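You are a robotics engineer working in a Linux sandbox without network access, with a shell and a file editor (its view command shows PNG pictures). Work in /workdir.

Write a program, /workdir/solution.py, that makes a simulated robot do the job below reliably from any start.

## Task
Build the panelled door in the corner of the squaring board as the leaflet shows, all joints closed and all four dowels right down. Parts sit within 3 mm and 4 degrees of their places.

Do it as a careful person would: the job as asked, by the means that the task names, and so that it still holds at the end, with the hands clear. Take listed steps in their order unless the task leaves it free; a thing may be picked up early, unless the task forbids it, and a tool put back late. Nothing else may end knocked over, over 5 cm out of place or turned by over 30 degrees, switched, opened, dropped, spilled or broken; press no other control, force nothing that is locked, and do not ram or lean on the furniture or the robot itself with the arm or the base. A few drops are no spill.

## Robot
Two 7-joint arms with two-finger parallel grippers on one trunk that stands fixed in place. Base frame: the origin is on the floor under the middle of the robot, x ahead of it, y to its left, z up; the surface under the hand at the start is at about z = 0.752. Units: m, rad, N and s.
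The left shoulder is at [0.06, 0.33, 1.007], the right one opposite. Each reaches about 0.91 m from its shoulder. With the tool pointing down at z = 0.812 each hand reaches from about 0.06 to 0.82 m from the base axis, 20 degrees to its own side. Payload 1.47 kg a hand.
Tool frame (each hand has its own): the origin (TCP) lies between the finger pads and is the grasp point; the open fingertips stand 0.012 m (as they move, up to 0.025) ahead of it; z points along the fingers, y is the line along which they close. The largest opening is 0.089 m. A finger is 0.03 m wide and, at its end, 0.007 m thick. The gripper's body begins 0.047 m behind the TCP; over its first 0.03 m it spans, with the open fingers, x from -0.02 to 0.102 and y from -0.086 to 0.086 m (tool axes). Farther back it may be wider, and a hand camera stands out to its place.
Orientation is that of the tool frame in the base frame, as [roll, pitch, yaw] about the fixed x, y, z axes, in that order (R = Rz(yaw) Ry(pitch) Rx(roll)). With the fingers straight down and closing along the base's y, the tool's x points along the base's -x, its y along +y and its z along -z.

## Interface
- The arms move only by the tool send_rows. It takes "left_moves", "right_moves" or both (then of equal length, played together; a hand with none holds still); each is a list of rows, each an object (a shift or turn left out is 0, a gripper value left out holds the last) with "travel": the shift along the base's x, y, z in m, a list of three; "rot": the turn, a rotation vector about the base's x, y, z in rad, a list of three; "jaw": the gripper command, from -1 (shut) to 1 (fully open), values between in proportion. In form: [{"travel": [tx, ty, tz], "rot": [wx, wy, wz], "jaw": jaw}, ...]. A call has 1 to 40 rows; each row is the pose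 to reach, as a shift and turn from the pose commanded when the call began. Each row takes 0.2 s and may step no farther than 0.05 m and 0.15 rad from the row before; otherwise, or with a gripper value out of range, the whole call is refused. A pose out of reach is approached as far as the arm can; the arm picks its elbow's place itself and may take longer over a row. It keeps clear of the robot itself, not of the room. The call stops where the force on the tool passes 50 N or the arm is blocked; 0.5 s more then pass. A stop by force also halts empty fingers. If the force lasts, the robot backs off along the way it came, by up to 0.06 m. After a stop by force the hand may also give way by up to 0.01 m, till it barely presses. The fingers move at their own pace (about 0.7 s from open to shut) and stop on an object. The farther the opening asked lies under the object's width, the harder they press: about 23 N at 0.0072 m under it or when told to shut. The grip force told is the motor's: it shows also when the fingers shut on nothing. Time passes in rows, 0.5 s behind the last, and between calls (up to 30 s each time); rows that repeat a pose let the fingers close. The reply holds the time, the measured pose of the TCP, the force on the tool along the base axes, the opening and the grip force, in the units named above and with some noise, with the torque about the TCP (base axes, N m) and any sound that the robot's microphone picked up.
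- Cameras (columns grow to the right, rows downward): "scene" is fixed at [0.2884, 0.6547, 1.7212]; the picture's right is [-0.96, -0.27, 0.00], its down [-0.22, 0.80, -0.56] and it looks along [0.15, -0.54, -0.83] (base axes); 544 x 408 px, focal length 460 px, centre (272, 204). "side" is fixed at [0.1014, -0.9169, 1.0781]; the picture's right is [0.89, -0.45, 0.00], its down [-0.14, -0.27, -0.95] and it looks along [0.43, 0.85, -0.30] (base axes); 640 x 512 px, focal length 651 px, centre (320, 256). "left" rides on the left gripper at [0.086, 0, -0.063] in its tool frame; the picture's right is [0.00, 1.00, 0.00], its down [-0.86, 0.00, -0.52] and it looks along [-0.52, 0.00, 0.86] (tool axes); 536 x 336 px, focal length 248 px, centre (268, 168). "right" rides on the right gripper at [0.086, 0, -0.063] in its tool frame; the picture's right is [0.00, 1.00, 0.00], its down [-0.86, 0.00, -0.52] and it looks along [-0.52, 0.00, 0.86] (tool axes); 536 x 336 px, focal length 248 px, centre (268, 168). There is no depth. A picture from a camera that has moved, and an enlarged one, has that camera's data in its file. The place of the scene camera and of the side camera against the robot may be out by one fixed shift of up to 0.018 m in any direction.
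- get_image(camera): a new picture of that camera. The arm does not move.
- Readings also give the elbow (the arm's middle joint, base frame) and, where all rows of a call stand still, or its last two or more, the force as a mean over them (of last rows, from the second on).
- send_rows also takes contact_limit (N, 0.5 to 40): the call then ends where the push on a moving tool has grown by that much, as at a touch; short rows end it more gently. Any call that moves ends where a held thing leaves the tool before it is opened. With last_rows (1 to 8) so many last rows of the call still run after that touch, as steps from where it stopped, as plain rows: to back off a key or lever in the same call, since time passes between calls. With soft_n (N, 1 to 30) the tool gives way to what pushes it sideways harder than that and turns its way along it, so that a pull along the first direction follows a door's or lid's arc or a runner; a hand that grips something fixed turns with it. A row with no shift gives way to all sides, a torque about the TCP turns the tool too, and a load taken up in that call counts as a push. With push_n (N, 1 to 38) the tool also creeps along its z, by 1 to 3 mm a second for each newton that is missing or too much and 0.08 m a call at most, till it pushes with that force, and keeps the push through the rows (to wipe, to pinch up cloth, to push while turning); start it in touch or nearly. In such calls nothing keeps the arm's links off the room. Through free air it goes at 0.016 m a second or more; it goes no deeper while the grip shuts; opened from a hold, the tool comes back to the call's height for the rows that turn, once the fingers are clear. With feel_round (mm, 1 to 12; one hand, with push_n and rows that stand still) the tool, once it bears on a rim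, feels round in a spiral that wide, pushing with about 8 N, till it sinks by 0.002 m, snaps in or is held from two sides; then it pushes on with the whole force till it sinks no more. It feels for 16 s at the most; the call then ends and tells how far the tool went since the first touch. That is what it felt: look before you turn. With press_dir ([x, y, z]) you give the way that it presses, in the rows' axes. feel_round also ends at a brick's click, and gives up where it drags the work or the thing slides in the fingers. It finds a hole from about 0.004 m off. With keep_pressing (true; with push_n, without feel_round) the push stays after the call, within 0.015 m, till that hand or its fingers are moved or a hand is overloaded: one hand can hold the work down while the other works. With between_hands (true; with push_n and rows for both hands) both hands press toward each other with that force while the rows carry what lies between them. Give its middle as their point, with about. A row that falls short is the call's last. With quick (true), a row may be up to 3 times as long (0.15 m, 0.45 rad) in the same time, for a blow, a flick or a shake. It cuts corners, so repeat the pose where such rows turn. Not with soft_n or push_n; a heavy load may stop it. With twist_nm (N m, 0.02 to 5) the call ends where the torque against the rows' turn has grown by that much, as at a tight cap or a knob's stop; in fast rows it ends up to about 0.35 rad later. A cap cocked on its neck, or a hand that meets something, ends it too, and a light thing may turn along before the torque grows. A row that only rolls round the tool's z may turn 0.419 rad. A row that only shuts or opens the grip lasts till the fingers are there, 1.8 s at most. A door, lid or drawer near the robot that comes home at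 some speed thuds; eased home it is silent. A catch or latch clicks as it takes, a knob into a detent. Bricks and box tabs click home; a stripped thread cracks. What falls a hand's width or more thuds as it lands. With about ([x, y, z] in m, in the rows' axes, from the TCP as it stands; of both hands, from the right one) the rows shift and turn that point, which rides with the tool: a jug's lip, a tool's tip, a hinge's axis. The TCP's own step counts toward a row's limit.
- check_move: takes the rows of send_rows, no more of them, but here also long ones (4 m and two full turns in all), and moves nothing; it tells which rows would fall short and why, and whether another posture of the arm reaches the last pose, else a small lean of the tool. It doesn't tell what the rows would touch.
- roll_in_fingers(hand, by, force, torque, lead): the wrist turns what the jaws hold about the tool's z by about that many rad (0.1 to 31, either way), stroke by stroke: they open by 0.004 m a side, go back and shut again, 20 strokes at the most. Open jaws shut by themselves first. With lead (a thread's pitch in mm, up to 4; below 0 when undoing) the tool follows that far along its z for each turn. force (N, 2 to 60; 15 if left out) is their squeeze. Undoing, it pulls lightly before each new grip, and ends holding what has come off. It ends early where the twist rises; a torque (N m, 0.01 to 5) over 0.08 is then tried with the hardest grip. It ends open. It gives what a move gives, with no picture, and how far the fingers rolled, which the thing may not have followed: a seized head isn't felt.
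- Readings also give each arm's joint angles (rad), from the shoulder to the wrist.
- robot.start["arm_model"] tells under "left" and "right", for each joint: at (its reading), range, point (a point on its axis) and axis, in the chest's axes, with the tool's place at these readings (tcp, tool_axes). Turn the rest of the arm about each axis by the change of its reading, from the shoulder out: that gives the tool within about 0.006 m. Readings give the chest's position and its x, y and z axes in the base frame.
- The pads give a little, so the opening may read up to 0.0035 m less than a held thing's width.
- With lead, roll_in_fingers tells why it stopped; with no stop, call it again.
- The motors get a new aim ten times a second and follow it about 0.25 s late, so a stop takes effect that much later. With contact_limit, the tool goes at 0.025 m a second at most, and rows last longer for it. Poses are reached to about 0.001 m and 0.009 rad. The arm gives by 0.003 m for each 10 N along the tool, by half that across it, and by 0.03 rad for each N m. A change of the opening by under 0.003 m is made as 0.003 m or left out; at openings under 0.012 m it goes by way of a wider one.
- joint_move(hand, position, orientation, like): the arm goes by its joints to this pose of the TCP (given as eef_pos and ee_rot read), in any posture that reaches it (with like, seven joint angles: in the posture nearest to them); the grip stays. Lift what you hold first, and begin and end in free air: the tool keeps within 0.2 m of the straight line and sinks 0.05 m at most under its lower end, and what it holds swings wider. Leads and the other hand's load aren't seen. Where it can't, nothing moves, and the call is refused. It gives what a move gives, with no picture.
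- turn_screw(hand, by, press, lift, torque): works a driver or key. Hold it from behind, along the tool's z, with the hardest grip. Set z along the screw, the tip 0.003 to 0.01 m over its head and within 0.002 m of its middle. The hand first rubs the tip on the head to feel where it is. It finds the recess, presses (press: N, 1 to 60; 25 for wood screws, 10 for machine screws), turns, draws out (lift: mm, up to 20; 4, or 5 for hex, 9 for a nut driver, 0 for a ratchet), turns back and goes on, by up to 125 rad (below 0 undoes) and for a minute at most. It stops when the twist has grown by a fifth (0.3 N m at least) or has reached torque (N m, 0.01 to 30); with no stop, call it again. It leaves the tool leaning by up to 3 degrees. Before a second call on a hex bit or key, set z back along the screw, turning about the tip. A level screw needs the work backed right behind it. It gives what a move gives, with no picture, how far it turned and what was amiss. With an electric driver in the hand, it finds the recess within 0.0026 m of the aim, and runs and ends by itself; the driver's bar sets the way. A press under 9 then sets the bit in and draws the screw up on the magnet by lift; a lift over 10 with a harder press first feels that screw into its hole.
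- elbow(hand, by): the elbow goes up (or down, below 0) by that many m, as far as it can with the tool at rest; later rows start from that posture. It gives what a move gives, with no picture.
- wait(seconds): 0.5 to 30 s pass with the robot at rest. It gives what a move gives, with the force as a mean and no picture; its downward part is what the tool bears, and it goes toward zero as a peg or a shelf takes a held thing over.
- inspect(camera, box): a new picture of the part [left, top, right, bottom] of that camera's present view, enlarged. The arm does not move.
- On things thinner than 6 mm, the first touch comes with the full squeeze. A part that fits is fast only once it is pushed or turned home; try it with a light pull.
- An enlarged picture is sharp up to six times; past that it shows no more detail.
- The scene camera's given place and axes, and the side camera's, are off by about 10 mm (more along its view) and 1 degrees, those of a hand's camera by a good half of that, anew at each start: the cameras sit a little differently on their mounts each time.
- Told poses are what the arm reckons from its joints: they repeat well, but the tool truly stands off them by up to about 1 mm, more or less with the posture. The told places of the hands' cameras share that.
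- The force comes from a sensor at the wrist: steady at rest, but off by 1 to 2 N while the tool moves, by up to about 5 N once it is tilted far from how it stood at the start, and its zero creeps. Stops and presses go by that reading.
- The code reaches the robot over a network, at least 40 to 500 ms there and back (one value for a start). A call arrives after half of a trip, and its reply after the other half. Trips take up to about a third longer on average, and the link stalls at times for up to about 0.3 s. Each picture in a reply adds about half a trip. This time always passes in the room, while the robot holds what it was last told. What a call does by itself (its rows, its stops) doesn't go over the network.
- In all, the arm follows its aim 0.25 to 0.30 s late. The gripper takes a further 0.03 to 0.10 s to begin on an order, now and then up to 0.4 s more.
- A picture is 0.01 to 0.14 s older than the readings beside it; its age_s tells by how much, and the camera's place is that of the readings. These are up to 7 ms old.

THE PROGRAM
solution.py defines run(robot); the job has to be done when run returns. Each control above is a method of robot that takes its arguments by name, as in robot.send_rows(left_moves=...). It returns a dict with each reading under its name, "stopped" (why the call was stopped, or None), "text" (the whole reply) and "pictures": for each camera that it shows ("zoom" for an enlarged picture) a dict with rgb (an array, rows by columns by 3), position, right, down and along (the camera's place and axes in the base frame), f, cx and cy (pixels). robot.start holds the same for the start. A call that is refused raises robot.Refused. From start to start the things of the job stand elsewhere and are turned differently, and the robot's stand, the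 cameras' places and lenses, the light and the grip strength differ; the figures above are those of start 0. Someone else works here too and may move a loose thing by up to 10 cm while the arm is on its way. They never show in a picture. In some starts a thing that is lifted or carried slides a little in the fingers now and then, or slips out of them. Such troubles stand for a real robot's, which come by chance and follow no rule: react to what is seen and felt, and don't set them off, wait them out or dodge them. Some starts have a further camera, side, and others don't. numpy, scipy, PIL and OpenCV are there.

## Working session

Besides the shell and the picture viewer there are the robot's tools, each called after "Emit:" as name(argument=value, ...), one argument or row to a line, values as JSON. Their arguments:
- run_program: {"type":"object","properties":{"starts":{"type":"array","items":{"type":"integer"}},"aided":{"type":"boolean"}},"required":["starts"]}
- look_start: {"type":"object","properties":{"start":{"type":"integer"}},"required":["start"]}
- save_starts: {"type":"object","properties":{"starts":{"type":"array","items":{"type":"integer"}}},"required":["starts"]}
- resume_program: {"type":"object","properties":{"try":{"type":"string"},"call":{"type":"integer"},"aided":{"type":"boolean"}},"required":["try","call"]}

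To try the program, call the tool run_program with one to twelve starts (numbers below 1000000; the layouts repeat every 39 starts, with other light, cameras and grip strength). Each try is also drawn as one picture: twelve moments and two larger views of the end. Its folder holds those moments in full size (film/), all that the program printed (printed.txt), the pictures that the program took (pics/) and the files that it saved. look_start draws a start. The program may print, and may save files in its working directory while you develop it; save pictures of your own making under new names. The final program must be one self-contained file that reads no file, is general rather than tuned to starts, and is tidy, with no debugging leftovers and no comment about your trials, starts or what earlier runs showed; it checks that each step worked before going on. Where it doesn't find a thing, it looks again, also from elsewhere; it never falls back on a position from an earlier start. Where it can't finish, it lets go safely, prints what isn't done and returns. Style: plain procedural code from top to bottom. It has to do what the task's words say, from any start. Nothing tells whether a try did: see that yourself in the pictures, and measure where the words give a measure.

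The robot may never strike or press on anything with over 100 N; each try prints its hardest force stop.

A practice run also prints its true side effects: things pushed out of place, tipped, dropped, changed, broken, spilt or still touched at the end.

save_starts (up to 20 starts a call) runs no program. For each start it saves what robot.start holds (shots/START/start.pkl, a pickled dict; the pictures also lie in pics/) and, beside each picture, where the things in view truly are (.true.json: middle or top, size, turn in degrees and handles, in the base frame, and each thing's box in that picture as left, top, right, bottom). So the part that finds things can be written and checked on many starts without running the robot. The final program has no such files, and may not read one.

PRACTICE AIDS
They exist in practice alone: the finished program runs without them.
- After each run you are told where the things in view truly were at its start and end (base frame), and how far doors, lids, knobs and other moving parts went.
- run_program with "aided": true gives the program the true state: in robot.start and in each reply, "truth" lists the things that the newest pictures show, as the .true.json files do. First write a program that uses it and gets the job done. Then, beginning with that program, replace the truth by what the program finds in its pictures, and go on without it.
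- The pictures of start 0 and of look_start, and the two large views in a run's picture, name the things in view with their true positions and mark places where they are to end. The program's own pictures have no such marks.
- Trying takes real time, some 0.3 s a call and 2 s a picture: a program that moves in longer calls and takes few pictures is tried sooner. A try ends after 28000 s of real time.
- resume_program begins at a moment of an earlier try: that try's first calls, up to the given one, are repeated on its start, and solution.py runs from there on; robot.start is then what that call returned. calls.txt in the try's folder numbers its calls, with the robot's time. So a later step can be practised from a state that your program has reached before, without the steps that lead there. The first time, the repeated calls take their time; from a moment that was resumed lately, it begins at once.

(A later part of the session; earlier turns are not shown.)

View /workdir/start0/pics/000_scene.png

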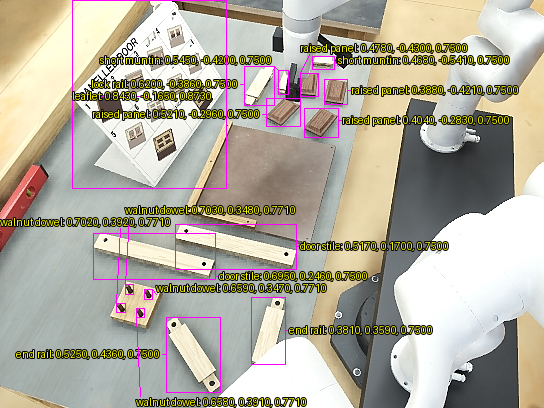

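```bash
cd /workdir && sed -n '/==== step 1 /,/==== step 3 /p' runs/013_start0/log.txt | cut -c1-200 | head -120; ls runs/013_start0
```

```text
==== step 1 the first stile after call 44 real 158 cpu 49
>take left stile cost 0.1 shift 0 z 27.1 ypr [0. 0. 0.] open 54 from (517.7 170.0 740.0 0.8) to B(220.0 156.0 0.0 90.0)
 #45 l 13 L (517.7 169.3 866.8 0.8) F [0.0, -0.1, -0.4] w 0.0887 0.1 j3,5,7 0.06 -0.01 0.36 t 115.5 
 #47 picture left
 confirm True stile (517.3 170.1 740.0 0.9) moved 0.4 [1. 1. 1.] 0.71 truth-est(-0.3 -0.1 0.0 0 tilt 0)
 #48 l 2 L (517.7 170.3 802.2 0.9) F [-0.2, -0.2, -0.2] w 0.0539 0.1 j3,5,7 0.05 -0.03 0.37 t 118.0 
 #49 l 1 L5 (517.4 170.9 767.4 0.9) F [-0.3, 0.4, 0.1] w 0.0539 0.1 j3,5,7 0.05 -0.03 0.38 t 120.1 
 #50 l 1 L (517.6 170.8 767.7 0.9) F [0.1, 0.2, 0.0] w 0.04 20.8 j3,5,7 0.05 -0.03 0.37 t 121.1 
<take True
>carry 
 #51 l 1 L (517.6 170.9 792.4 0.9) F [-0.4, 0.2, -1.1] w 0.04 19.8 j3,5,7 0.05 -0.03 0.37 t 122.1 
 #52 l 15 L B(220.3 155.9 47.1 90.2) F [-0.3, -0.1, -0.9] w 0.04 20.2 j3,5,7 0.40 -0.27 -0.57 t 126.2 
 #53 l 1 L3 B(220.1 155.5 27.8 90.2) F [-0.1, -0.1, 0.9] w 0.04 20.0 j3,5,7 0.38 -0.29 -0.55 t 128.0 stopped in row 1 (left hand): the force on the tool changed by as much as was asked; the commanded 
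 #54 l 1 L B(220.2 155.4 27.8 90.2) F [-0.1, 0.3, 0.2] w 0.0496 0.0 j3,5,7 0.38 -0.29 -0.55 t 129.0 
 #55 l 2 L B(219.8 155.3 77.3 90.2) F [0.0, 0.4, -0.8] w 0.0496 0.0 j3,5,7 0.42 -0.23 -0.59 t 130.1 
 #56 l 2 L B(220.0 155.0 127.4 90.2) F [0.2, -0.1, -0.3] w 0.0887 0.0 j3,5,7 0.45 -0.18 -0.63 t 131.7 
 #58 picture left
 confirm True stile B(220.8 155.9 0.0 90.2) moved 1.0 [1. 1. 1.] 0.71 truth-est(0.7 -0.1 0.0 -0 tilt 0)
>push ('B(40.0 155.9 0.0 180.0)', array([0.2093, 0.07  , 0.003 ]))
 #59 l 13 L B(264.0 155.9 62.0 179.8) F [0.6, 0.0, 0.2] w 0.0696 0.0 j3,5,7 0.22 -0.11 0.95 t 136.3 
 #60 l 2 L4 B(264.4 156.1 22.2 179.7) F [-0.2, 0.0, 0.0] w 0.0696 0.1 j3,5,7 0.20 -0.14 0.97 t 138.6 
 #61 l 40 L8 B(236.5 156.2 22.3 179.7) F [-0.1, 0.1, -0.3] w 0.0696 0.0 j3,5,7 0.19 -0.14 0.93 t 141.0 stopped in row 9 (left hand): the force on the tool changed by as much as was asked; the commande
 #62 l 3 L B(242.7 155.1 71.2 -179.9) F [0.2, 0.2, -0.5] w 0.0696 0.0 j3,5,7 0.21 -0.10 0.92 t 142.3 
<push short 181.8
#63 l 3 L B(226.1 155.7 134.5 -179.8) F [-0.2, -0.3, -0.9] w 0.0887 0.2 j3,5,7 0.14 -0.41 1.19 t 143.6 
#65 picture left
confirm True stile B(198.5 155.9 0.0 89.7) moved 3.3 [1. 1. 1.] 1.0 truth-est(-0.3 -0.4 0.0 0 tilt 0)
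>take left stile cost 0.1 shift 0 z 27.1 ypr [0. 0. 0.] open 54 from B(198.5 155.9 0.0 89.7) to B(220.0 156.0 0.0 90.0)
 #66 l 13 L B(198.3 155.8 126.7 89.7) F [-0.2, 0.0, -0.1] w 0.0887 0.0 j3,5,7 0.37 -0.17 -0.68 t 148.2 
 #68 picture left
 confirm True stile B(198.5 155.5 0.0 89.7) moved 0.4 [1. 1. 1.] 0.73 truth-est(0.1 -0.4 0.0 0 tilt 0)
 #69 l 2 L B(198.9 156.0 62.4 89.8) F [-0.1, -0.1, 0.2] w 0.0536 0.0 j3,5,7 0.35 -0.22 -0.64 t 150.7 
 #70 l 1 L5 B(198.8 155.6 26.8 89.8) F [0.0, 0.2, 0.2] w 0.0536 0.0 j3,5,7 0.32 -0.25 -0.62 t 152.7 
 #71 l 1 L B(198.9 155.6 26.8 89.8) F [0.3, 0.2, 0.3] w 0.04 20.9 j3,5,7 0.32 -0.25 -0.61 t 153.7 
<take True
>carry 
 #72 l 1 L B(198.8 155.8 51.8 89.8) F [-0.3, -0.2, -1.2] w 0.04 20.3 j3,5,7 0.34 -0.23 -0.63 t 154.7 
 #73 l 1 L B(220.2 155.7 47.0 89.8) F [-0.3, -0.5, -1.6] w 0.04 20.4 j3,5,7 0.35 -0.23 -0.60 t 155.7 
 #74 l 1 L3 B(219.7 156.1 27.2 89.8) F [-0.7, 0.1, 0.1] w 0.04 20.7 j3,5,7 0.34 -0.25 -0.58 t 157.5 stopped in row 1 (left hand): the force on the tool changed by as much as was asked; the commanded p
 #75 l 1 L B(219.8 156.0 27.1 89.8) F [-0.1, 0.1, 0.2] w 0.0496 0.0 j3,5,7 0.34 -0.25 -0.58 t 159.6 
 #76 l 2 L B(220.8 155.4 76.9 89.8) F [-0.3, 0.1, -0.3] w 0.0496 0.1 j3,5,7 0.37 -0.20 -0.62 t 160.7 
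 #77 l 2 L B(220.8 155.7 127.2 89.8) F [-0.5, 0.1, -0.4] w 0.0887 0.0 j3,5,7 0.39 -0.15 -0.65 t 161.9 
 #79 picture left
 confirm True stile B(220.0 156.2 0.0 89.8) moved 0.4 [1. 1. 1.] 0.71 truth-est(0.4 -0.9 0.0 0 tilt 0)
>push ('B(40.0 156.2 0.0 180.0)', array([0.2085, 0.07  , 0.003 ]))
 #80 l 13 L B(263.2 156.1 61.5 -179.8) F [-0.2, -0.3, 0.0] w 0.0696 0.1 j3,5,7 0.18 -0.08 0.94 t 166.5 
 #81 l 2 L4 B(263.5 156.0 21.8 -179.9) F [0.0, 0.5, 0.0] w 0.0696 0.0 j3,5,7 0.16 -0.11 0.95 t 168.8 
 #82 l 40 L8 B(103.8 157.2 21.5 -179.9) F [-0.4, 0.4, -0.3] w 0.0696 0.1 j3,5,7 0.12 -0.10 0.74 t 178.2 
 #83 l 13 L8 B(54.6 157.4 21.9 180.0) F [-5.9, 0.7, 2.2] w 0.0699 0.2 j3,5,7 0.11 -0.10 0.68 t 181.4 
 !! OFF [-2.9 -1.2  0.2] [-0.002  0.007 -0.001]
 #84 l 3 L B(60.6 157.1 71.7 -179.9) F [0.1, 0.4, 0.3] w 0.0696 0.0 j3,5,7 0.11 -0.09 0.69 t 182.8 
<push short 0.0
>push ('B(22.0 290.0 0.0 -90.0)', array([0.0192, 0.01  ]))
 #85 l 23 L (331.5 519.6 1007.8 0.0) F [-0.1, 0.0, -0.4] w 0.0887 0.1 j3,5,7 -0.30 -0.15 -0.47 t 189.0 
 #86 r 15 L B(21.9 325.0 75.0 -90.2) F [-0.3, 0.5, 0.2] w 0.0104 0.1 j3,5,7 0.17 -0.10 -1.33 t 193.6 
 #87 r 2 L4 B(21.5 324.0 34.8 -90.2) F [-0.3, 0.2, 0.2] w 0.0104 0.0 j3,5,7 0.16 -0.12 -1.31 t 196.6 
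 #88 r 6 L8 B(21.4 305.2 35.5 -90.2) F [-1.3, -4.7, 1.2] w 0.0107 0.6 j3,5,7 0.17 -0.13 -1.28 t 198.5 
 !! OFF [ 0.6 -3.5  0.4] [ 0.006 -0.    -0.003]
 #89 r 3 L B(21.5 310.5 85.4 -90.1) F [-0.5, 0.3, 0.1] w 0.0104 0.1 j3,5,7 0.18 -0.11 -1.30 t 199.9 
<push short 0.5
>push ('B(40.0 145.5 0.0 180.0)', array([0.008, 0.07 , 0.003]))
 #90 r 13 L B(62.3 146.4 62.4 179.9) F [-0.7, 0.3, 0.2] w 0.0705 0.1 j3,5,7 -0.05 0.03 0.47 t 203.2 
 #91 r 2 L4 B(62.2 145.9 21.9 -179.9) F [-0.5, 0.4, 0.0] w 0.0705 0.0 j3,5,7 -0.04 0.04 0.46 t 205.4 
 #92 r 3 L8 B(55.5 145.4 21.8 -180.0) F [-0.7, 0.8, 0.3] w 0.0708 0.6 j3,5,7 -0.04 0.04 0.46 t 206.9 stopped in row 3 (right hand): the force on the tool changed by as much as was asked; the commanded
 #93 r 3 L B(60.3 145.8 71.6 -180.0) F [-0.5, -0.2, -0.1] w 0.0705 0.0 j3,5,7 -0.04 0.03 0.47 t 208.2 
<push short 0.9
#94 r 3 L B(44.7 146.1 134.0 179.9) F [-0.3, 0.1, 0.2] w 0.0887 0.1 j3,5,7 -0.14 -0.16 0.64 t 209.5 
#96 picture right
confirm True stile B(20.2 145.9 0.0 90.1) moved 0.8 [1. 1. 1.] 1.0 truth-est(0.5 -0.7 0.0 -0 tilt 0)
==== step 2 the left rail after call 96 real 343 cpu 52
#97 r 19 L (330.1 -520.2 1006.7 0.0) F [-0.2, 0.5, 0.0] w 0.0887 0.1 j3,5,7 -0.48 -0.27 -0.36 t 215.9 
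#98 l 21 L (357.3 317.7 857.7 150.1) F [0.0, 0.7, 0.0] w 0.0887 0.1 j3,5,7 0.58 0.36 2.39 t 220.8 
#100 picture left
confirm True end rail (381.0 358.8 740.0 90.5) moved 0.6 [1. 1. 1.] 1.0 truth-est(0.2 -0.1 0.0 1 tilt 0)
groove 1 -0.018 truth-est(0.2 -0.1 0.0 1 tilt 0)
#101 l 21 L (424.5 359.5 856.7 0.1) F [-0.1, 0.2, 0.0] w 0.0887 0.1 j3,5,7 0.13 0.03 -0.10 t 227.2 
#103 picture left
confirm True end rail (381.4 359.0 740.0 90.5) moved 0.5 [1. 1. 1.] 1.0 truth-est(0.0 0.4 0.0 0 tilt 0)
groove -1 0.531 truth-est(0.0 0.4 0.0 0 tilt 0)
>take left end rail cost 0.3 shift 0 z 27.1 ypr [0. 0. 0.] open 54 from (381.4 359.0 740.0 90.5) to B(150.0 45.0 0.0 180.0)
 #104 l 13 L (381.9 359.1 866.6 90.2) F [-0.2, 0.0, -0.3] w 0.0887 0.3 j3,5,7 0.31 0.15 1.37 t 231.9 
 #106 picture left
 confirm True end rail (381.2 359.1 740.0 90.6) moved 0.2 [1. 1. 1.] 1.0 truth-est(-0.1 0.2 0.0 0 tilt 0)
 #107 l 2 L (381.4 358.7 802.5 90.4) F [0.0, 0.3, -0.2] w 0.0536 0.1 j3,5,7 0.34 0.11 1.41 t 234.3 
 #108 l 1 L5 (380.6 358.9 767.3 90.4) F [0.4, 0.2, -0.2] w 0.0536 0.0 j3,5,7 0.35 0.03 1.47 t 236.4 
 #109 l 1 L (381.1 359.0 767.5 90.4) F [-0.1, 0.3, -0.4] w 0.04 19.9 j3,5,7 0.35 0.02 1.47 t 237.4 
<take True
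>carry 
 #110 l 1 L (381.0 358.9 792.3 90.4) F [0.3, 0.2, -1.0] w 0.04 19.9 j3,5,7 0.34 0.09 1.42 t 239.1 
 #111 l 15 L B(149.9 44.1 47.7 180.0) F [0.0, 0.2, -0.4] w 0.04 19.8 j3,5,7 0.63 -0.41 0.85 t 243.7 
 #112 l 1 L3 B(151.3 44.5 27.4 180.0) F [0.1, -0.3, -0.1] w 0.04 19.8 j3,5,7 0.59 -0.44 0.87 t 245.5 stopped in row 1 (left hand): the force on the tool changed by as much as was asked; the commanded 
 #113 l 1 L B(151.3 44.5 27.4 180.0) F [0.0, 0.1, -0.3] w 0.0505 0.0 j3,5,7 0.59 -0.44 0.87 t 247.3 
 #114 l 2 L B(151.3 44.8 76.6 180.0) F [0.2, 0.8, -0.7] w 0.0505 0.0 j3,5,7 0.65 -0.35 0.81 t 248.4 
 #115 l 2 L B(151.7 45.2 126.9 180.0) F [-0.1, 0.5, -0.4] w 0.0884 0.0 j3,5,7 0.69 -0.26 0.75 t 249.4 
 #117 picture left
 confirm True end rail B(151.4 44.4 0.0 179.9) moved 0.0 [1. 1. 1.] 1.0 truth-est(-0.5 -0.2 0.0 0 tilt 0)
>take left end rail cost 2.4 shift 0 z 38.1 ypr [0. 0. 0.] open 54 from B(151.4 44.4 0.0 179.9) to B(101.0 20.0 0.0 180.0)
 #118 l 1 L B(151.2 43.9 137.6 180.0) F [0.2, 0.3, -0.5] w 0.0884 0.0 j3,5,7 0.70 -0.24 0.74 t 255.5 
 #120 picture left
 confirm True end rail B(151.6 44.2 0.0 179.9) moved 0.3 [1. 1. 1.] 1.0 truth-est(-0.3 -0.4 0.0 0 tilt 0)
 #121 l 2 L B(152.4 44.8 73.7 179.8) F [0.1, 0.4, -0.1] w 0.0545 0.1 j3,5,7 0.63 -0.34 0.81 t 257.9 
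 #122 l 1 L5 B(152.3 44.9 38.3 180.0) F [0.0, 0.3, -0.4] w 0.0545 0.1 j3,5,7 0.58 -0.40 0.85 t 259.9 
 #123 l 1 L B(152.4 44.8 38.0 180.0) F [-0.1, 0.2, -0.5] w 0.04 22.7 j3,5,7 0.58 -0.40 0.85 t 261.5 
<take True
#124 l 5 L8 B(140.1 28.1 37.9 180.0) F [0.3, 0.3, -0.2] w 0.04 22.3 j3,5,7 0.60 -0.41 0.82 t 263.2 
#125 l 3 L4 B(140.0 20.5 38.3 180.0) F [0.0, -0.3, -0.5] w 0.04 22.2 j3,5,7 0.60 -0.41 0.80 t 264.8 stopped in row 3 (left hand): the force on the tool changed by as much as was asked; the commanded p
#126 l 1 L8 B(136.8 20.6 37.9 180.0) F [-0.1, 0.3, -0.6] w 0.04 22.6 j3,5,7 0.59 -0.41 0.80 t 265.6 
#127 l 10 L8 B(102.1 20.5 38.0 180.0) F [-1.1, 0.3, -0.5] w 0.04 23.6 j3,5,7 0.56 -0.42 0.77 t 268.6 stopped in row 10 (left hand): the force on the tool changed by as much as was asked; the commanded
#128 l 1 L B(101.8 20.6 38.3 180.0) F [-0.2, 0.2, -0.5] w 0.0505 0.0 j3,5,7 0.56 -0.42 0.77 t 269.6 
#129 l 2 L B(101.5 20.8 88.3 180.0) F [0.2, 0.4, -0.5] w 0.0505 0.1 j3,5,7 0.61 -0.35 0.72 t 270.8 
#130 l 2 L B(100.9 20.6 138.3 -179.9) F [-0.3, 0.6, -0.7] w 0.0887 0.1 j3,5,7 0.63 -0.28 0.68 t 271.9 
#132 picture left
confirm True end rail B(101.2 20.6 0.0 -179.9) moved 1.1 [1. 1. 1.] 0.76 truth-est(-0.8 0.1 0.0 -0 tilt 0)
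==== step 3 the right rail after call 132 real 438 cpu 58
calls.txt
film
film.png
log.txt
pics
printed.txt
shots.pkl
solution.py
state0.pkl
state1.pkl
state2.pkl
state3.pkl
state4.pkl
state5.pkl
state6.pkl
state7.pkl
```

```bash
cd /workdir && for s in 0 1 2; do echo == $s; grep -E "j3,5,7|====|OFF" runs/013_start$s/log.txt | awk '/====/{print;next} /OFF/{print;next} {for(i=1;i<=NF;i++) if($i=="j3,5,7"){j=$(i+1)}; if ($3>5 || j>0.9 || j<-0.9) print}' | sed 's/ F \[.*j3,5,7/ j/' | cut -c1-130 | awk -v s=$s 'NR<=(s==2?60:75)'; done | head -150
```

```text
== 0
#1 l 26 L (330.2 520.0 1006.9 0.0) j -0.35 -0.18 -0.44 t 6.1 
==== step 0 finding the parts after call 1 real 4 cpu 1
#2 r 26 L (459.8 -500.0 1036.0 0.1) j -0.36 0.03 -0.45 t 11.9 
#5 r 9 L (700.2 -379.7 1035.9 -0.3) j -0.22 0.13 -0.16 t 15.8 
#8 r 10 L (430.3 -220.9 1036.0 -0.2) j 0.03 -0.19 0.45 t 19.8 
#11 r 9 L (640.5 -19.9 1036.1 0.2) j 0.19 -0.38 0.74 t 23.6 
#14 r 14 L (507.9 -119.4 948.9 -90.2) j 0.03 -0.00 2.01 t 32.2 
#17 r 13 L (551.4 -50.0 919.7 0.3) j 0.20 -0.08 0.57 t 36.8 
#20 r 13 L (507.7 17.8 948.7 90.1) j 0.46 -0.17 -0.80 t 41.3 
#23 r 19 L (330.2 -520.1 1006.9 -0.1) j -0.14 -0.07 -0.55 t 47.6 
#27 l 9 L (699.4 381.2 1036.5 0.2) j -0.23 0.15 -0.18 t 53.8 
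#30 l 10 L (430.5 218.8 1035.9 -0.1) j 0.04 -0.18 0.45 t 58.6 
#33 l 9 L B(6.9 74.6 284.0 179.7) j 0.21 -0.38 0.74 t 63.1 
#36 l 14 L B(145.2 209.5 196.0 90.2) j 0.54 -0.32 -0.60 t 71.9 
#39 l 13 L B(100.9 139.4 167.1 179.9) j 0.24 -0.13 0.73 t 76.5 
#42 l 13 L B(145.1 70.1 197.7 -89.9) j 0.02 -0.00 2.18 t 81.0 
==== step 1 the first stile after call 44 real 158 cpu 49
 #45 l 13 L (517.7 169.3 866.8 0.8) j 0.06 -0.01 0.36 t 115.5 
 #52 l 15 L B(220.3 155.9 47.1 90.2) j 0.40 -0.27 -0.57 t 126.2 
 #59 l 13 L B(264.0 155.9 62.0 179.8) j 0.22 -0.11 0.95 t 136.3 
 #61 l 40 L8 B(236.5 156.2 22.3 179.7) j 0.19 -0.14 0.93 t 141.0 stopped in row 9 (left hand): the force on the tool changed by as
 #66 l 13 L B(198.3 155.8 126.7 89.7) j 0.37 -0.17 -0.68 t 148.2 
 #80 l 13 L B(263.2 156.1 61.5 -179.8) j 0.18 -0.08 0.94 t 166.5 
 #82 l 40 L8 B(103.8 157.2 21.5 -179.9) j 0.12 -0.10 0.74 t 178.2 
 #83 l 13 L8 B(54.6 157.4 21.9 180.0) j 0.11 -0.10 0.68 t 181.4 
 !! OFF [-2.9 -1.2  0.2] [-0.002  0.007 -0.001]
 #85 l 23 L (331.5 519.6 1007.8 0.0) j -0.30 -0.15 -0.47 t 189.0 
 #86 r 15 L B(21.9 325.0 75.0 -90.2) j 0.17 -0.10 -1.33 t 193.6 
 #88 r 6 L8 B(21.4 305.2 35.5 -90.2) j 0.17 -0.13 -1.28 t 198.5 
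 !! OFF [ 0.6 -3.5  0.4] [ 0.006 -0.    -0.003]
 #90 r 13 L B(62.3 146.4 62.4 179.9) j -0.05 0.03 0.47 t 203.2 
==== step 2 the left rail after call 96 real 343 cpu 52
#97 r 19 L (330.1 -520.2 1006.7 0.0) j -0.48 -0.27 -0.36 t 215.9 
#98 l 21 L (357.3 317.7 857.7 150.1) j 0.58 0.36 2.39 t 220.8 
#101 l 21 L (424.5 359.5 856.7 0.1) j 0.13 0.03 -0.10 t 227.2 
 #104 l 13 L (381.9 359.1 866.6 90.2) j 0.31 0.15 1.37 t 231.9 
 #111 l 15 L B(149.9 44.1 47.7 180.0) j 0.63 -0.41 0.85 t 243.7 
#127 l 10 L8 B(102.1 20.5 38.0 180.0) j 0.56 -0.42 0.77 t 268.6 stopped in row 10 (left hand): the force on the tool changed by as
==== step 3 the right rail after call 132 real 438 cpu 58
#133 l 17 L (489.0 406.4 857.0 -120.2) j 0.78 -0.07 -2.22 t 277.3 
#136 l 24 L (543.9 478.1 857.2 45.2) j 0.39 -0.14 0.59 t 284.3 
 #139 l 12 L (525.8 435.7 866.8 -37.5) j 0.62 -0.15 -0.77 t 288.7 
 #146 l 22 L B(151.3 260.1 46.9 179.8) j 0.48 -0.43 1.07 t 300.6 
#160 l 10 L8 B(101.2 271.0 27.5 179.8) j 0.41 -0.40 0.96 t 318.2 stopped in row 10 (left hand): the force on the tool changed by a
==== step 4 the lock rail after call 165 real 514 cpu 59
 #166 l 28 L (330.4 519.7 1007.4 -0.1) j -0.00 -0.00 -0.61 t 329.7 
 #167 r 12 L (620.8 -385.8 866.7 83.7) j -0.40 0.21 -1.70 t 332.8 
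 #174 r 14 L B(149.6 145.2 47.2 -179.8) j -0.53 0.34 0.33 t 343.1 
#188 r 10 L8 B(100.4 145.0 26.7 -179.8) j -0.47 0.39 0.27 t 360.7 stopped in row 10 (right hand): the force on the tool changed by
==== step 5 the left far panel after call 193 real 579 cpu 61
 #194 r 10 L (404.3 -282.6 864.5 71.4) j -0.67 -0.27 -0.90 t 368.4 
 #201 r 13 L B(235.2 82.6 43.9 -89.8) j -0.39 0.22 -0.96 t 378.6 
#215 r 16 L8 B(164.9 82.9 24.9 -90.4) j -0.34 0.27 -1.06 t 396.6 
 #221 r 13 L B(216.9 83.4 65.8 179.9) j -0.62 0.32 0.52 t 404.4 
 #223 r 28 L8 B(106.7 83.6 25.7 -180.0) j -0.52 0.45 0.34 t 413.0 
==== step 6 the right far panel after call 227 real 659 cpu 63
 #228 r 10 L (522.3 -294.5 864.2 69.1) j -0.64 0.12 -1.22 t 420.0 
 #235 r 14 L B(234.9 207.6 44.5 -90.2) j -0.40 0.10 -1.09 t 430.1 
#249 r 16 L8 B(165.3 208.1 25.4 -90.2) j -0.43 0.26 -1.28 t 447.9 
 #255 r 13 L B(217.4 207.5 65.4 179.7) j -0.62 0.13 0.45 t 455.8 
 #257 r 28 L8 B(107.4 207.5 26.5 179.9) j -0.48 0.35 0.19 t 464.3 
==== step 7 the left muntin after call 261 real 736 cpu 65
 #262 r 14 L (468.4 -539.5 867.7 7.3) j -0.90 0.16 -0.72 t 472.3 
 #269 r 22 L B(235.6 82.1 47.4 -89.8) j -0.31 0.16 -0.91 t 484.5 
#283 r 6 L8 B(204.4 83.7 27.5 -90.2) j -0.28 0.21 -0.98 t 501.1 
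#284 r 7 L8 B(180.2 83.6 27.7 -90.2) j -0.28 0.21 -1.02 t 503.1 
#289 r 7 L8 B(139.8 83.3 27.6 -90.2) j -0.26 0.22 -1.06 t 509.3 
 #295 r 14 L B(149.8 84.0 206.4 -179.9) j -0.54 -0.40 1.02 t 518.1 
 #298 r 13 L B(139.9 19.2 224.9 -90.2) j -0.32 0.26 -1.00 t 523.3 
 #301 r 26 L B(139.7 147.3 224.6 90.2) j -0.85 0.14 2.03 t 531.8 
 #304 r 14 L B(240.3 83.2 275.2 -180.0) j -0.66 -1.07 1.65 t 538.3 
#307 r 18 L (329.8 -519.8 1007.5 0.1) j -0.91 -0.87 0.26 t 548.4 
==== end 307 real 863 cpu 76
== 1
#1 l 26 L (329.5 520.0 1007.4 0.1) j -0.73 -0.46 -0.16 t 6.5 
==== step 0 finding the parts after call 1 real 6 cpu 2
#2 r 26 L (460.1 -499.5 1036.1 0.0) j -0.50 -0.09 -0.36 t 12.7 
#5 r 9 L (700.7 -380.6 1036.3 0.1) j -0.42 0.22 -0.23 t 17.4 
#8 r 10 L (429.8 -219.9 1035.7 -0.2) j -0.10 -0.32 0.56 t 22.4 
#11 r 9 L (640.9 -19.8 1036.9 -0.1) j 0.01 -0.30 0.70 t 27.2 
#14 r 14 L (607.6 -115.6 949.5 -89.8) j -0.18 0.08 1.89 t 36.3 
#17 r 13 L (652.2 -46.6 919.1 0.1) j 0.06 -0.04 0.46 t 41.7 
#20 r 13 L (606.4 22.9 949.5 90.1) j 0.35 -0.23 -0.89 t 47.1 
#23 r 21 L (330.3 -519.6 1006.6 0.2) j -0.15 -0.07 -0.55 t 55.0 
#27 l 9 L (699.3 381.3 1035.4 -0.5) j -1.02 0.54 -0.43 t 62.4 
#30 l 10 L (430.9 219.0 1036.5 0.1) j -0.51 -0.68 0.84 t 68.1 
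#33 l 9 L B(106.3 74.7 284.5 -179.7) j -0.67 0.03 0.51 t 73.6 
#36 l 11 L B(156.9 224.7 184.5 104.8) j -0.17 0.22 -0.71 t 82.1 
#39 l 11 L B(84.1 142.7 154.7 -179.8) j -0.48 0.32 0.44 t 87.2 
#42 l 13 L B(138.4 73.8 196.6 -90.0) j -0.78 0.49 1.82 t 92.7 
==== step 1 the first stile after call 44 real 175 cpu 53
 #45 l 13 L (669.3 162.8 866.5 2.6) j -0.50 0.36 0.11 t 128.0 
 #52 l 15 L B(219.9 155.8 47.1 -90.5) j -0.71 0.60 1.91 t 140.9 
 #59 l 22 L (328.0 519.5 1006.8 -0.2) j -0.86 -0.63 -0.01 t 154.5 
 #60 r 17 L B(262.1 156.3 61.5 -179.8) j 0.37 -0.18 0.69 t 158.9 
 #62 r 40 L8 B(143.4 155.9 22.0 -179.7) j 0.31 -0.26 0.61 t 168.7 stopped in row 32 (right hand): the force on the tool changed by
 #67 r 13 L B(106.2 155.8 126.9 -89.5) j 0.57 -0.40 -0.93 t 177.7 
 #74 r 6 L B(220.1 156.3 47.2 -89.6) j 0.61 -0.43 -0.76 t 188.3 
 #81 r 13 L B(263.2 155.9 61.7 179.7) j 0.41 -0.19 0.71 t 200.2 
 #83 r 40 L8 B(248.8 156.3 21.2 179.8) j 0.36 -0.25 0.73 t 204.8 stopped in row 6 (right hand): the force on the tool changed by a
 #88 r 13 L B(210.8 155.9 126.7 -90.0) j 0.54 -0.24 -0.89 t 213.6 
 #102 r 13 L B(263.5 155.7 61.6 180.0) j 0.29 -0.14 0.67 t 234.6 
 #104 r 40 L8 B(250.6 155.5 22.0 179.6) j 0.26 -0.18 0.69 t 238.9 stopped in row 5 (right hand): the force on the tool changed by 
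 #109 r 13 L B(212.2 156.7 126.6 -90.2) j 0.43 -0.19 -0.92 t 247.7 
 #123 r 13 L B(263.6 155.8 61.5 179.9) j 0.20 -0.10 0.64 t 269.1 
 #125 r 40 L8 B(103.3 156.1 21.8 -179.9) j 0.14 -0.13 0.50 t 280.7 
 #126 r 13 L8 B(54.1 155.6 21.5 179.9) j 0.13 -0.12 0.46 t 284.6 stopped in row 13 (right hand): the force on the tool changed by 
 #128 r 13 L B(22.1 323.2 74.9 -89.8) j 0.39 -0.33 -1.26 t 289.9 
 #130 r 6 L8 B(21.5 304.8 36.0 -90.0) j 0.37 -0.34 -1.23 t 294.5 
 !! OFF [ 0.5 -3.1  0.9] [-0.002  0.002 -0.   ]
 #132 r 13 L B(62.2 145.1 62.3 179.7) j 0.11 -0.10 0.47 t 299.9 
==== step 2 the left rail after call 138 real 481 cpu 56
#139 r 21 L (329.5 -519.9 1007.5 0.2) j -0.22 -0.12 -0.50 t 319.0 
#140 l 15 L (611.0 541.8 856.8 104.9) j -2.33 -0.55 1.80 t 323.0 
#143 l 24 L (649.3 461.7 857.2 -60.1) j -1.92 -0.95 -0.75 t 330.7 
 #146 l 12 L (640.4 506.1 867.4 23.1) j -2.11 -0.75 0.53 t 336.0 
 #149 l 2 L (640.8 505.6 801.7 22.9) j -2.17 -0.84 0.57 t 339.6 
 #150 l 1 L5 (641.5 506.5 767.3 22.9) j -2.23 -0.86 0.58 t 342.1 
 #151 l 1 L (641.3 506.6 767.1 23.4) j -2.23 -0.86 0.59 t 343.4 
 #152 l 1 L (640.6 506.8 792.1 23.5) j -2.20 -0.83 0.58 t 344.5 
 #153 l 33 L B(148.4 45.2 46.9 0.1) j -1.81 -1.22 -2.05 t 353.2 
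 #154 l 1 L3 B(149.1 45.0 26.8 0.1) j -1.83 -1.25 -2.05 t 355.2 stopped in row 1 (left hand): the force on the tool changed by as 
 #155 l 1 L B(149.1 45.0 26.8 0.1) j -1.83 -1.25 -2.05 t 356.6 
 #156 l 2 L B(149.1 44.9 77.4 0.1) j -1.77 -1.18 -2.06 t 357.9 
 #157 l 2 L B(148.8 45.0 127.1 0.1) j -1.71 -1.13 -2.09 t 359.1 
 #160 l 26 L B(147.4 45.1 138.3 180.0) j -2.04 -0.78 0.91 t 369.9 
 #163 l 2 L B(148.1 44.4 73.3 180.0) j -2.12 -0.83 0.94 t 373.2 
 #164 l 1 L5 B(148.1 44.7 38.2 180.0) j -2.16 -0.87 0.96 t 375.6 
 #165 l 1 L B(148.1 44.7 38.2 180.0) j -2.16 -0.87 0.96 t 377.2 
#166 l 5 L8 B(140.6 28.4 38.1 180.0) j -2.15 -0.88 0.93 t 379.1 
#167 l 3 L4 B(140.9 20.1 38.1 180.0) j -2.15 -0.88 0.93 t 381.0 stopped in row 3 (left hand): the force on the tool changed by as 
#168 l 2 L8 B(135.1 20.1 38.2 -179.9) j -2.16 -0.88 0.92 t 382.3 
#169 l 10 L8 B(101.4 20.0 38.2 -179.9) j -2.18 -0.88 0.85 t 385.5 stopped in row 10 (left hand): the force on the tool changed by 
#170 l 1 L B(101.4 19.9 38.2 -179.9) j -2.18 -0.89 0.86 t 386.9 
#171 l 2 L B(100.8 19.6 88.3 -179.9) j -2.13 -0.84 0.84 t 388.3 
#172 l 2 L B(100.7 20.6 137.9 180.0) j -2.09 -0.80 0.81 t 389.6 
==== step 3 the right rail after call 174 real 601 cpu 64
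#175 l 26 L (377.6 58.0 856.9 -180.0) j -1.45 -1.13 -1.64 t 401.2 
#178 l 26 L B(281.4 29.7 105.6 179.8) j -1.84 -0.70 1.07 t 409.5 
#181 l 26 L B(327.7 35.7 104.7 0.3) j -1.50 -1.14 -1.71 t 417.8 
#184 l 26 L B(320.6 31.0 104.3 179.8) j -1.72 -0.68 1.11 t 426.2 
 #187 l 16 L (329.0 520.4 1007.8 -0.0) j -0.92 -0.81 0.19 t 435.2 
 #188 r 21 L (406.1 60.9 875.6 91.6) j 0.45 -0.29 -0.51 t 440.5 
 #195 r 15 L B(149.8 260.3 55.4 -179.8) j 0.06 -0.04 0.32 t 452.9 
#209 r 10 L8 B(100.7 270.0 26.3 -179.9) j 0.05 -0.04 0.28 t 474.7 
==== step 4 the lock rail after call 214 real 729 cpu 73
 #222 r 10 L B(150.2 145.2 47.1 -179.8) j 0.07 -0.05 0.51 t 495.5 
#236 r 10 L8 B(100.3 145.3 27.4 179.7) j 0.05 -0.05 0.48 t 517.2 stopped in row 10 (right hand): the force on the tool changed by 
==== step 5 the left far panel after call 241 real 792 cpu 74
```

```bash
cd /workdir && grep -n -B2 -A4 "OFF" runs/013_start2/log.txt | cut -c1-330 | tail -50; grep -n -B2 -A4 "OFF" runs/013_start1/log.txt | cut -c1-330 | tail -20;  tail -5 runs/013_start2/calls.txt | cut -c1-400
```

```text
327- #224 l 1 L B(138.7 232.3 126.3 -178.4) F [0.1, -0.3, -0.4] w 0.054 0.1 j3,5,7 -1.59 -1.48 1.38 t 393.8 
328- #225 l 3 L B(137.0 230.9 171.5 -177.9) F [0.0, -0.3, -0.4] w 0.054 0.1 j3,5,7 -1.55 -1.42 1.35 t 394.8  left hand out of reach, approached as far as the arm can: row 2 (row 2: joint 1 at its end (1 is at the shoulder); short by 0.022 m and 0.0 rad)
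329: !! OFF [-1.3  4.5 44.4] [-0.009 -0.201 -0.003]
330- >find_again ('left', 'end rail', 'B(135.7 235.3 0.0 2.2)')
331-  #226 l 4 L B(147.6 230.8 249.6 -179.9) F [0.0, -0.6, -1.2] w 0.0887 0.1 j3,5,7 -1.51 -1.67 1.54 t 396.4 
332:  !! OFF [-1.9  4.6 43.7] [-0.007 -0.206  0.   ]
333-  #228 picture left
334-  confirm True end rail B(135.7 235.3 0.0 2.0) moved 0.1 [1. 1. 1.] 1.0 truth-est(-1.5 0.0 0.0 0 tilt 0)
335- <find_again ('B(135.7 235.3 0.0 2.0)', 'truth-est(-1.5 0.0 0.0 0 tilt 0)')
336-<take False
337->take left end rail cost 0.1 shift 0 z 27.1 ypr [180.   0.   0.] open 54 from B(135.7 235.3 0.0 2.0) to B(150.0 260.0 0.0 0.0)
338- #229 l 6 L B(139.0 233.3 167.3 -178.8) F [0.1, -0.3, -0.4] w 0.0887 0.0 j3,5,7 -1.56 -1.44 1.35 t 399.5  left hand out of reach, approached as far as the arm can: row 5 (row 5: joint 1 at its end (1 is at the shoulder); short by 0.02 m and 0.105 rad)
339: !! OFF [-3.4  2.  40.2] [-0.005 -0.211 -0.015]
340- #231 picture left
341- confirm True end rail B(135.9 235.2 0.0 2.2) moved 0.3 [1. 1. 1.] 1.0 truth-est(-1.8 0.1 0.0 -0 tilt 0)
342- #232 l 3 L B(138.6 232.5 160.4 -178.3) F [0.1, -0.3, -0.5] w 0.054 0.1 j3,5,7 -1.56 -1.44 1.36 t 401.8  left hand out of reach, approached as far as the arm can: row 1 (row 1: joint 1 at its end (1 is at the shoulder); short by 0.028 m and 0.052 rad)
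343: !! OFF [-2.7  2.8 98.3] [-0.009 -0.201 -0.009]
344- #233 l 1 L5 B(137.9 232.0 124.5 -178.3) F [0.0, -0.3, -0.4] w 0.054 0.0 j3,5,7 -1.61 -1.47 1.38 t 403.9 
345: !! OFF [-2.   3.3 97.4] [-0.007 -0.201 -0.009]
346- #234 l 1 L B(138.1 232.5 125.0 -178.3) F [0.1, -0.3, -0.2] w 0.0308 0.1 j3,5,7 -1.61 -1.46 1.37 t 405.2 
347- #235 l 1 L B(138.1 232.4 125.0 -178.3) F [0.1, -0.4, -0.3] w 0.054 0.0 j3,5,7 -1.61 -1.46 1.37 t 406.2 
348- #236 l 3 L B(137.2 231.0 170.6 -178.2) F [0.0, -0.3, -0.5] w 0.054 0.0 j3,5,7 -1.54 -1.43 1.34 t 407.3  left hand out of reach, approached as far as the arm can: row 2 (row 2: joint 1 at its end (1 is at the shoulder); short by 0.022 m and 0.0 rad)
349: !! OFF [-1.3  4.3 43.5] [-0.009 -0.194 -0.007]
350- >find_again ('left', 'end rail', 'B(135.9 235.2 0.0 2.2)')
351-  #237 l 4 L B(146.6 230.1 249.0 179.7) F [0.8, 0.0, -0.7] w 0.0887 0.1 j3,5,7 -1.50 -1.68 1.53 t 408.8 
352:  !! OFF [-0.7  5.2 43.1] [-0.01  -0.197 -0.006]
353-  #239 picture left
354-  confirm True end rail B(135.8 234.9 0.0 2.1) moved 0.3 [1. 1. 1.] 1.0 truth-est(-1.6 0.3 0.0 -0 tilt 0)
355- <find_again ('B(135.8 234.9 0.0 2.1)', 'truth-est(-1.6 0.3 0.0 -0 tilt 0)')
356-<take False
357->take left end rail cost 0.1 shift 0 z 27.1 ypr [180.   0.   0.] open 54 from B(135.8 234.9 0.0 2.1) to B(150.0 260.0 0.0 0.0)
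358- #240 l 6 L B(138.4 232.9 166.6 -178.5) F [0.0, -0.2, -0.6] w 0.0887 0.0 j3,5,7 -1.57 -1.43 1.35 t 412.0  left hand out of reach, approached as far as the arm can: row 5 (row 5: joint 1 at its end (1 is at the shoulder); short by 0.019 m and 0.105 rad)
359: !! OFF [-2.6  2.1 39.5] [-0.003 -0.213 -0.01 ]
360- #242 picture left
361- confirm True end rail B(135.8 235.1 0.0 2.2) moved 0.2 [1. 1. 1.] 1.0 truth-est(-1.7 0.2 0.0 -0 tilt 0)
362- #243 l 3 L B(137.8 232.2 157.8 -178.4) F [0.3, 0.1, -1.0] w 0.054 0.1 j3,5,7 -1.55 -1.45 1.35 t 414.5  left hand out of reach, approached as far as the arm can: row 1 (row 1: joint 1 at its end (1 is at the shoulder); short by 0.027 m and 0.052 rad)
363: !! OFF [-2.   2.9 95.7] [-0.005 -0.194 -0.012]
364- #244 l 1 L5 B(137.7 231.9 122.6 -178.4) F [0.0, -0.5, -0.5] w 0.054 0.0 j3,5,7 -1.59 -1.48 1.37 t 416.6 
365: !! OFF [-1.9  3.2 95.5] [-0.005 -0.194 -0.012]
366- #245 l 1 L B(137.7 232.0 122.9 -178.4) F [0.0, -0.5, -0.5] w 0.0308 0.1 j3,5,7 -1.59 -1.48 1.37 t 417.7 
367- #246 l 1 L B(137.7 232.0 122.9 -178.4) F [0.2, -0.5, -0.6] w 0.054 0.1 j3,5,7 -1.59 -1.48 1.37 t 418.8 
368- #247 l 3 L B(136.7 230.8 168.4 -178.0) F [0.0, -0.3, -0.6] w 0.054 0.1 j3,5,7 -1.55 -1.42 1.34 t 419.9  left hand out of reach, approached as far as the arm can: row 2 (row 2: joint 1 at its end (1 is at the shoulder); short by 0.022 m and 0.0 rad)
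369: !! OFF [-0.9  4.3 41.3] [-0.011 -0.188 -0.004]
370- >find_again ('left', 'end rail', 'B(135.8 235.1 0.0 2.2)')
371-  #248 l 4 L B(146.5 229.9 246.5 179.8) F [0.3, -0.6, -1.2] w 0.0887 0.0 j3,5,7 -1.50 -1.67 1.53 t 421.4 
372:  !! OFF [-0.7  5.2 40.6] [-0.007 -0.191 -0.004]
373-  #250 picture left
374-  confirm True end rail B(135.7 235.2 0.0 2.1) moved 0.2 [1. 1. 1.] 1.0 truth-est(-1.5 0.1 0.0 -0 tilt 0)
375- <find_again ('B(135.7 235.2 0.0 2.1)', 'truth-est(-1.5 0.1 0.0 -0 tilt 0)')
376-<take False
157- #129 r 2 L4 B(22.0 323.2 34.7 -89.9) F [-0.2, 0.0, 0.2] w 0.0101 0.2 j3,5,7 0.37 -0.34 -1.25 t 292.4 
158- #130 r 6 L8 B(21.5 304.8 36.0 -90.0) F [-0.1, -3.8, 1.5] w 0.0101 0.2 j3,5,7 0.37 -0.34 -1.23 t 294.5 
159: !! OFF [ 0.5 -3.1  0.9] [-0.002  0.002 -0.   ]
160- #131 r 3 L B(22.7 309.4 84.5 -89.9) F [-0.1, 0.0, -0.3] w 0.0101 0.1 j3,5,7 0.38 -0.32 -1.25 t 296.1 
161-<push short 0.1
162->push ('B(40.0 145.1 0.0 180.0)', array([0.008, 0.07 , 0.003]))
163- #132 r 13 L B(62.2 145.1 62.3 179.7) F [-0.6, -0.1, 0.2] w 0.0698 0.0 j3,5,7 0.11 -0.10 0.47 t 299.9 
247 419.9 s send_rows
248 421.4 s send_rows
249 422.5 s wait
250 422.6 s get_image
251 428.2 s send_rows
```

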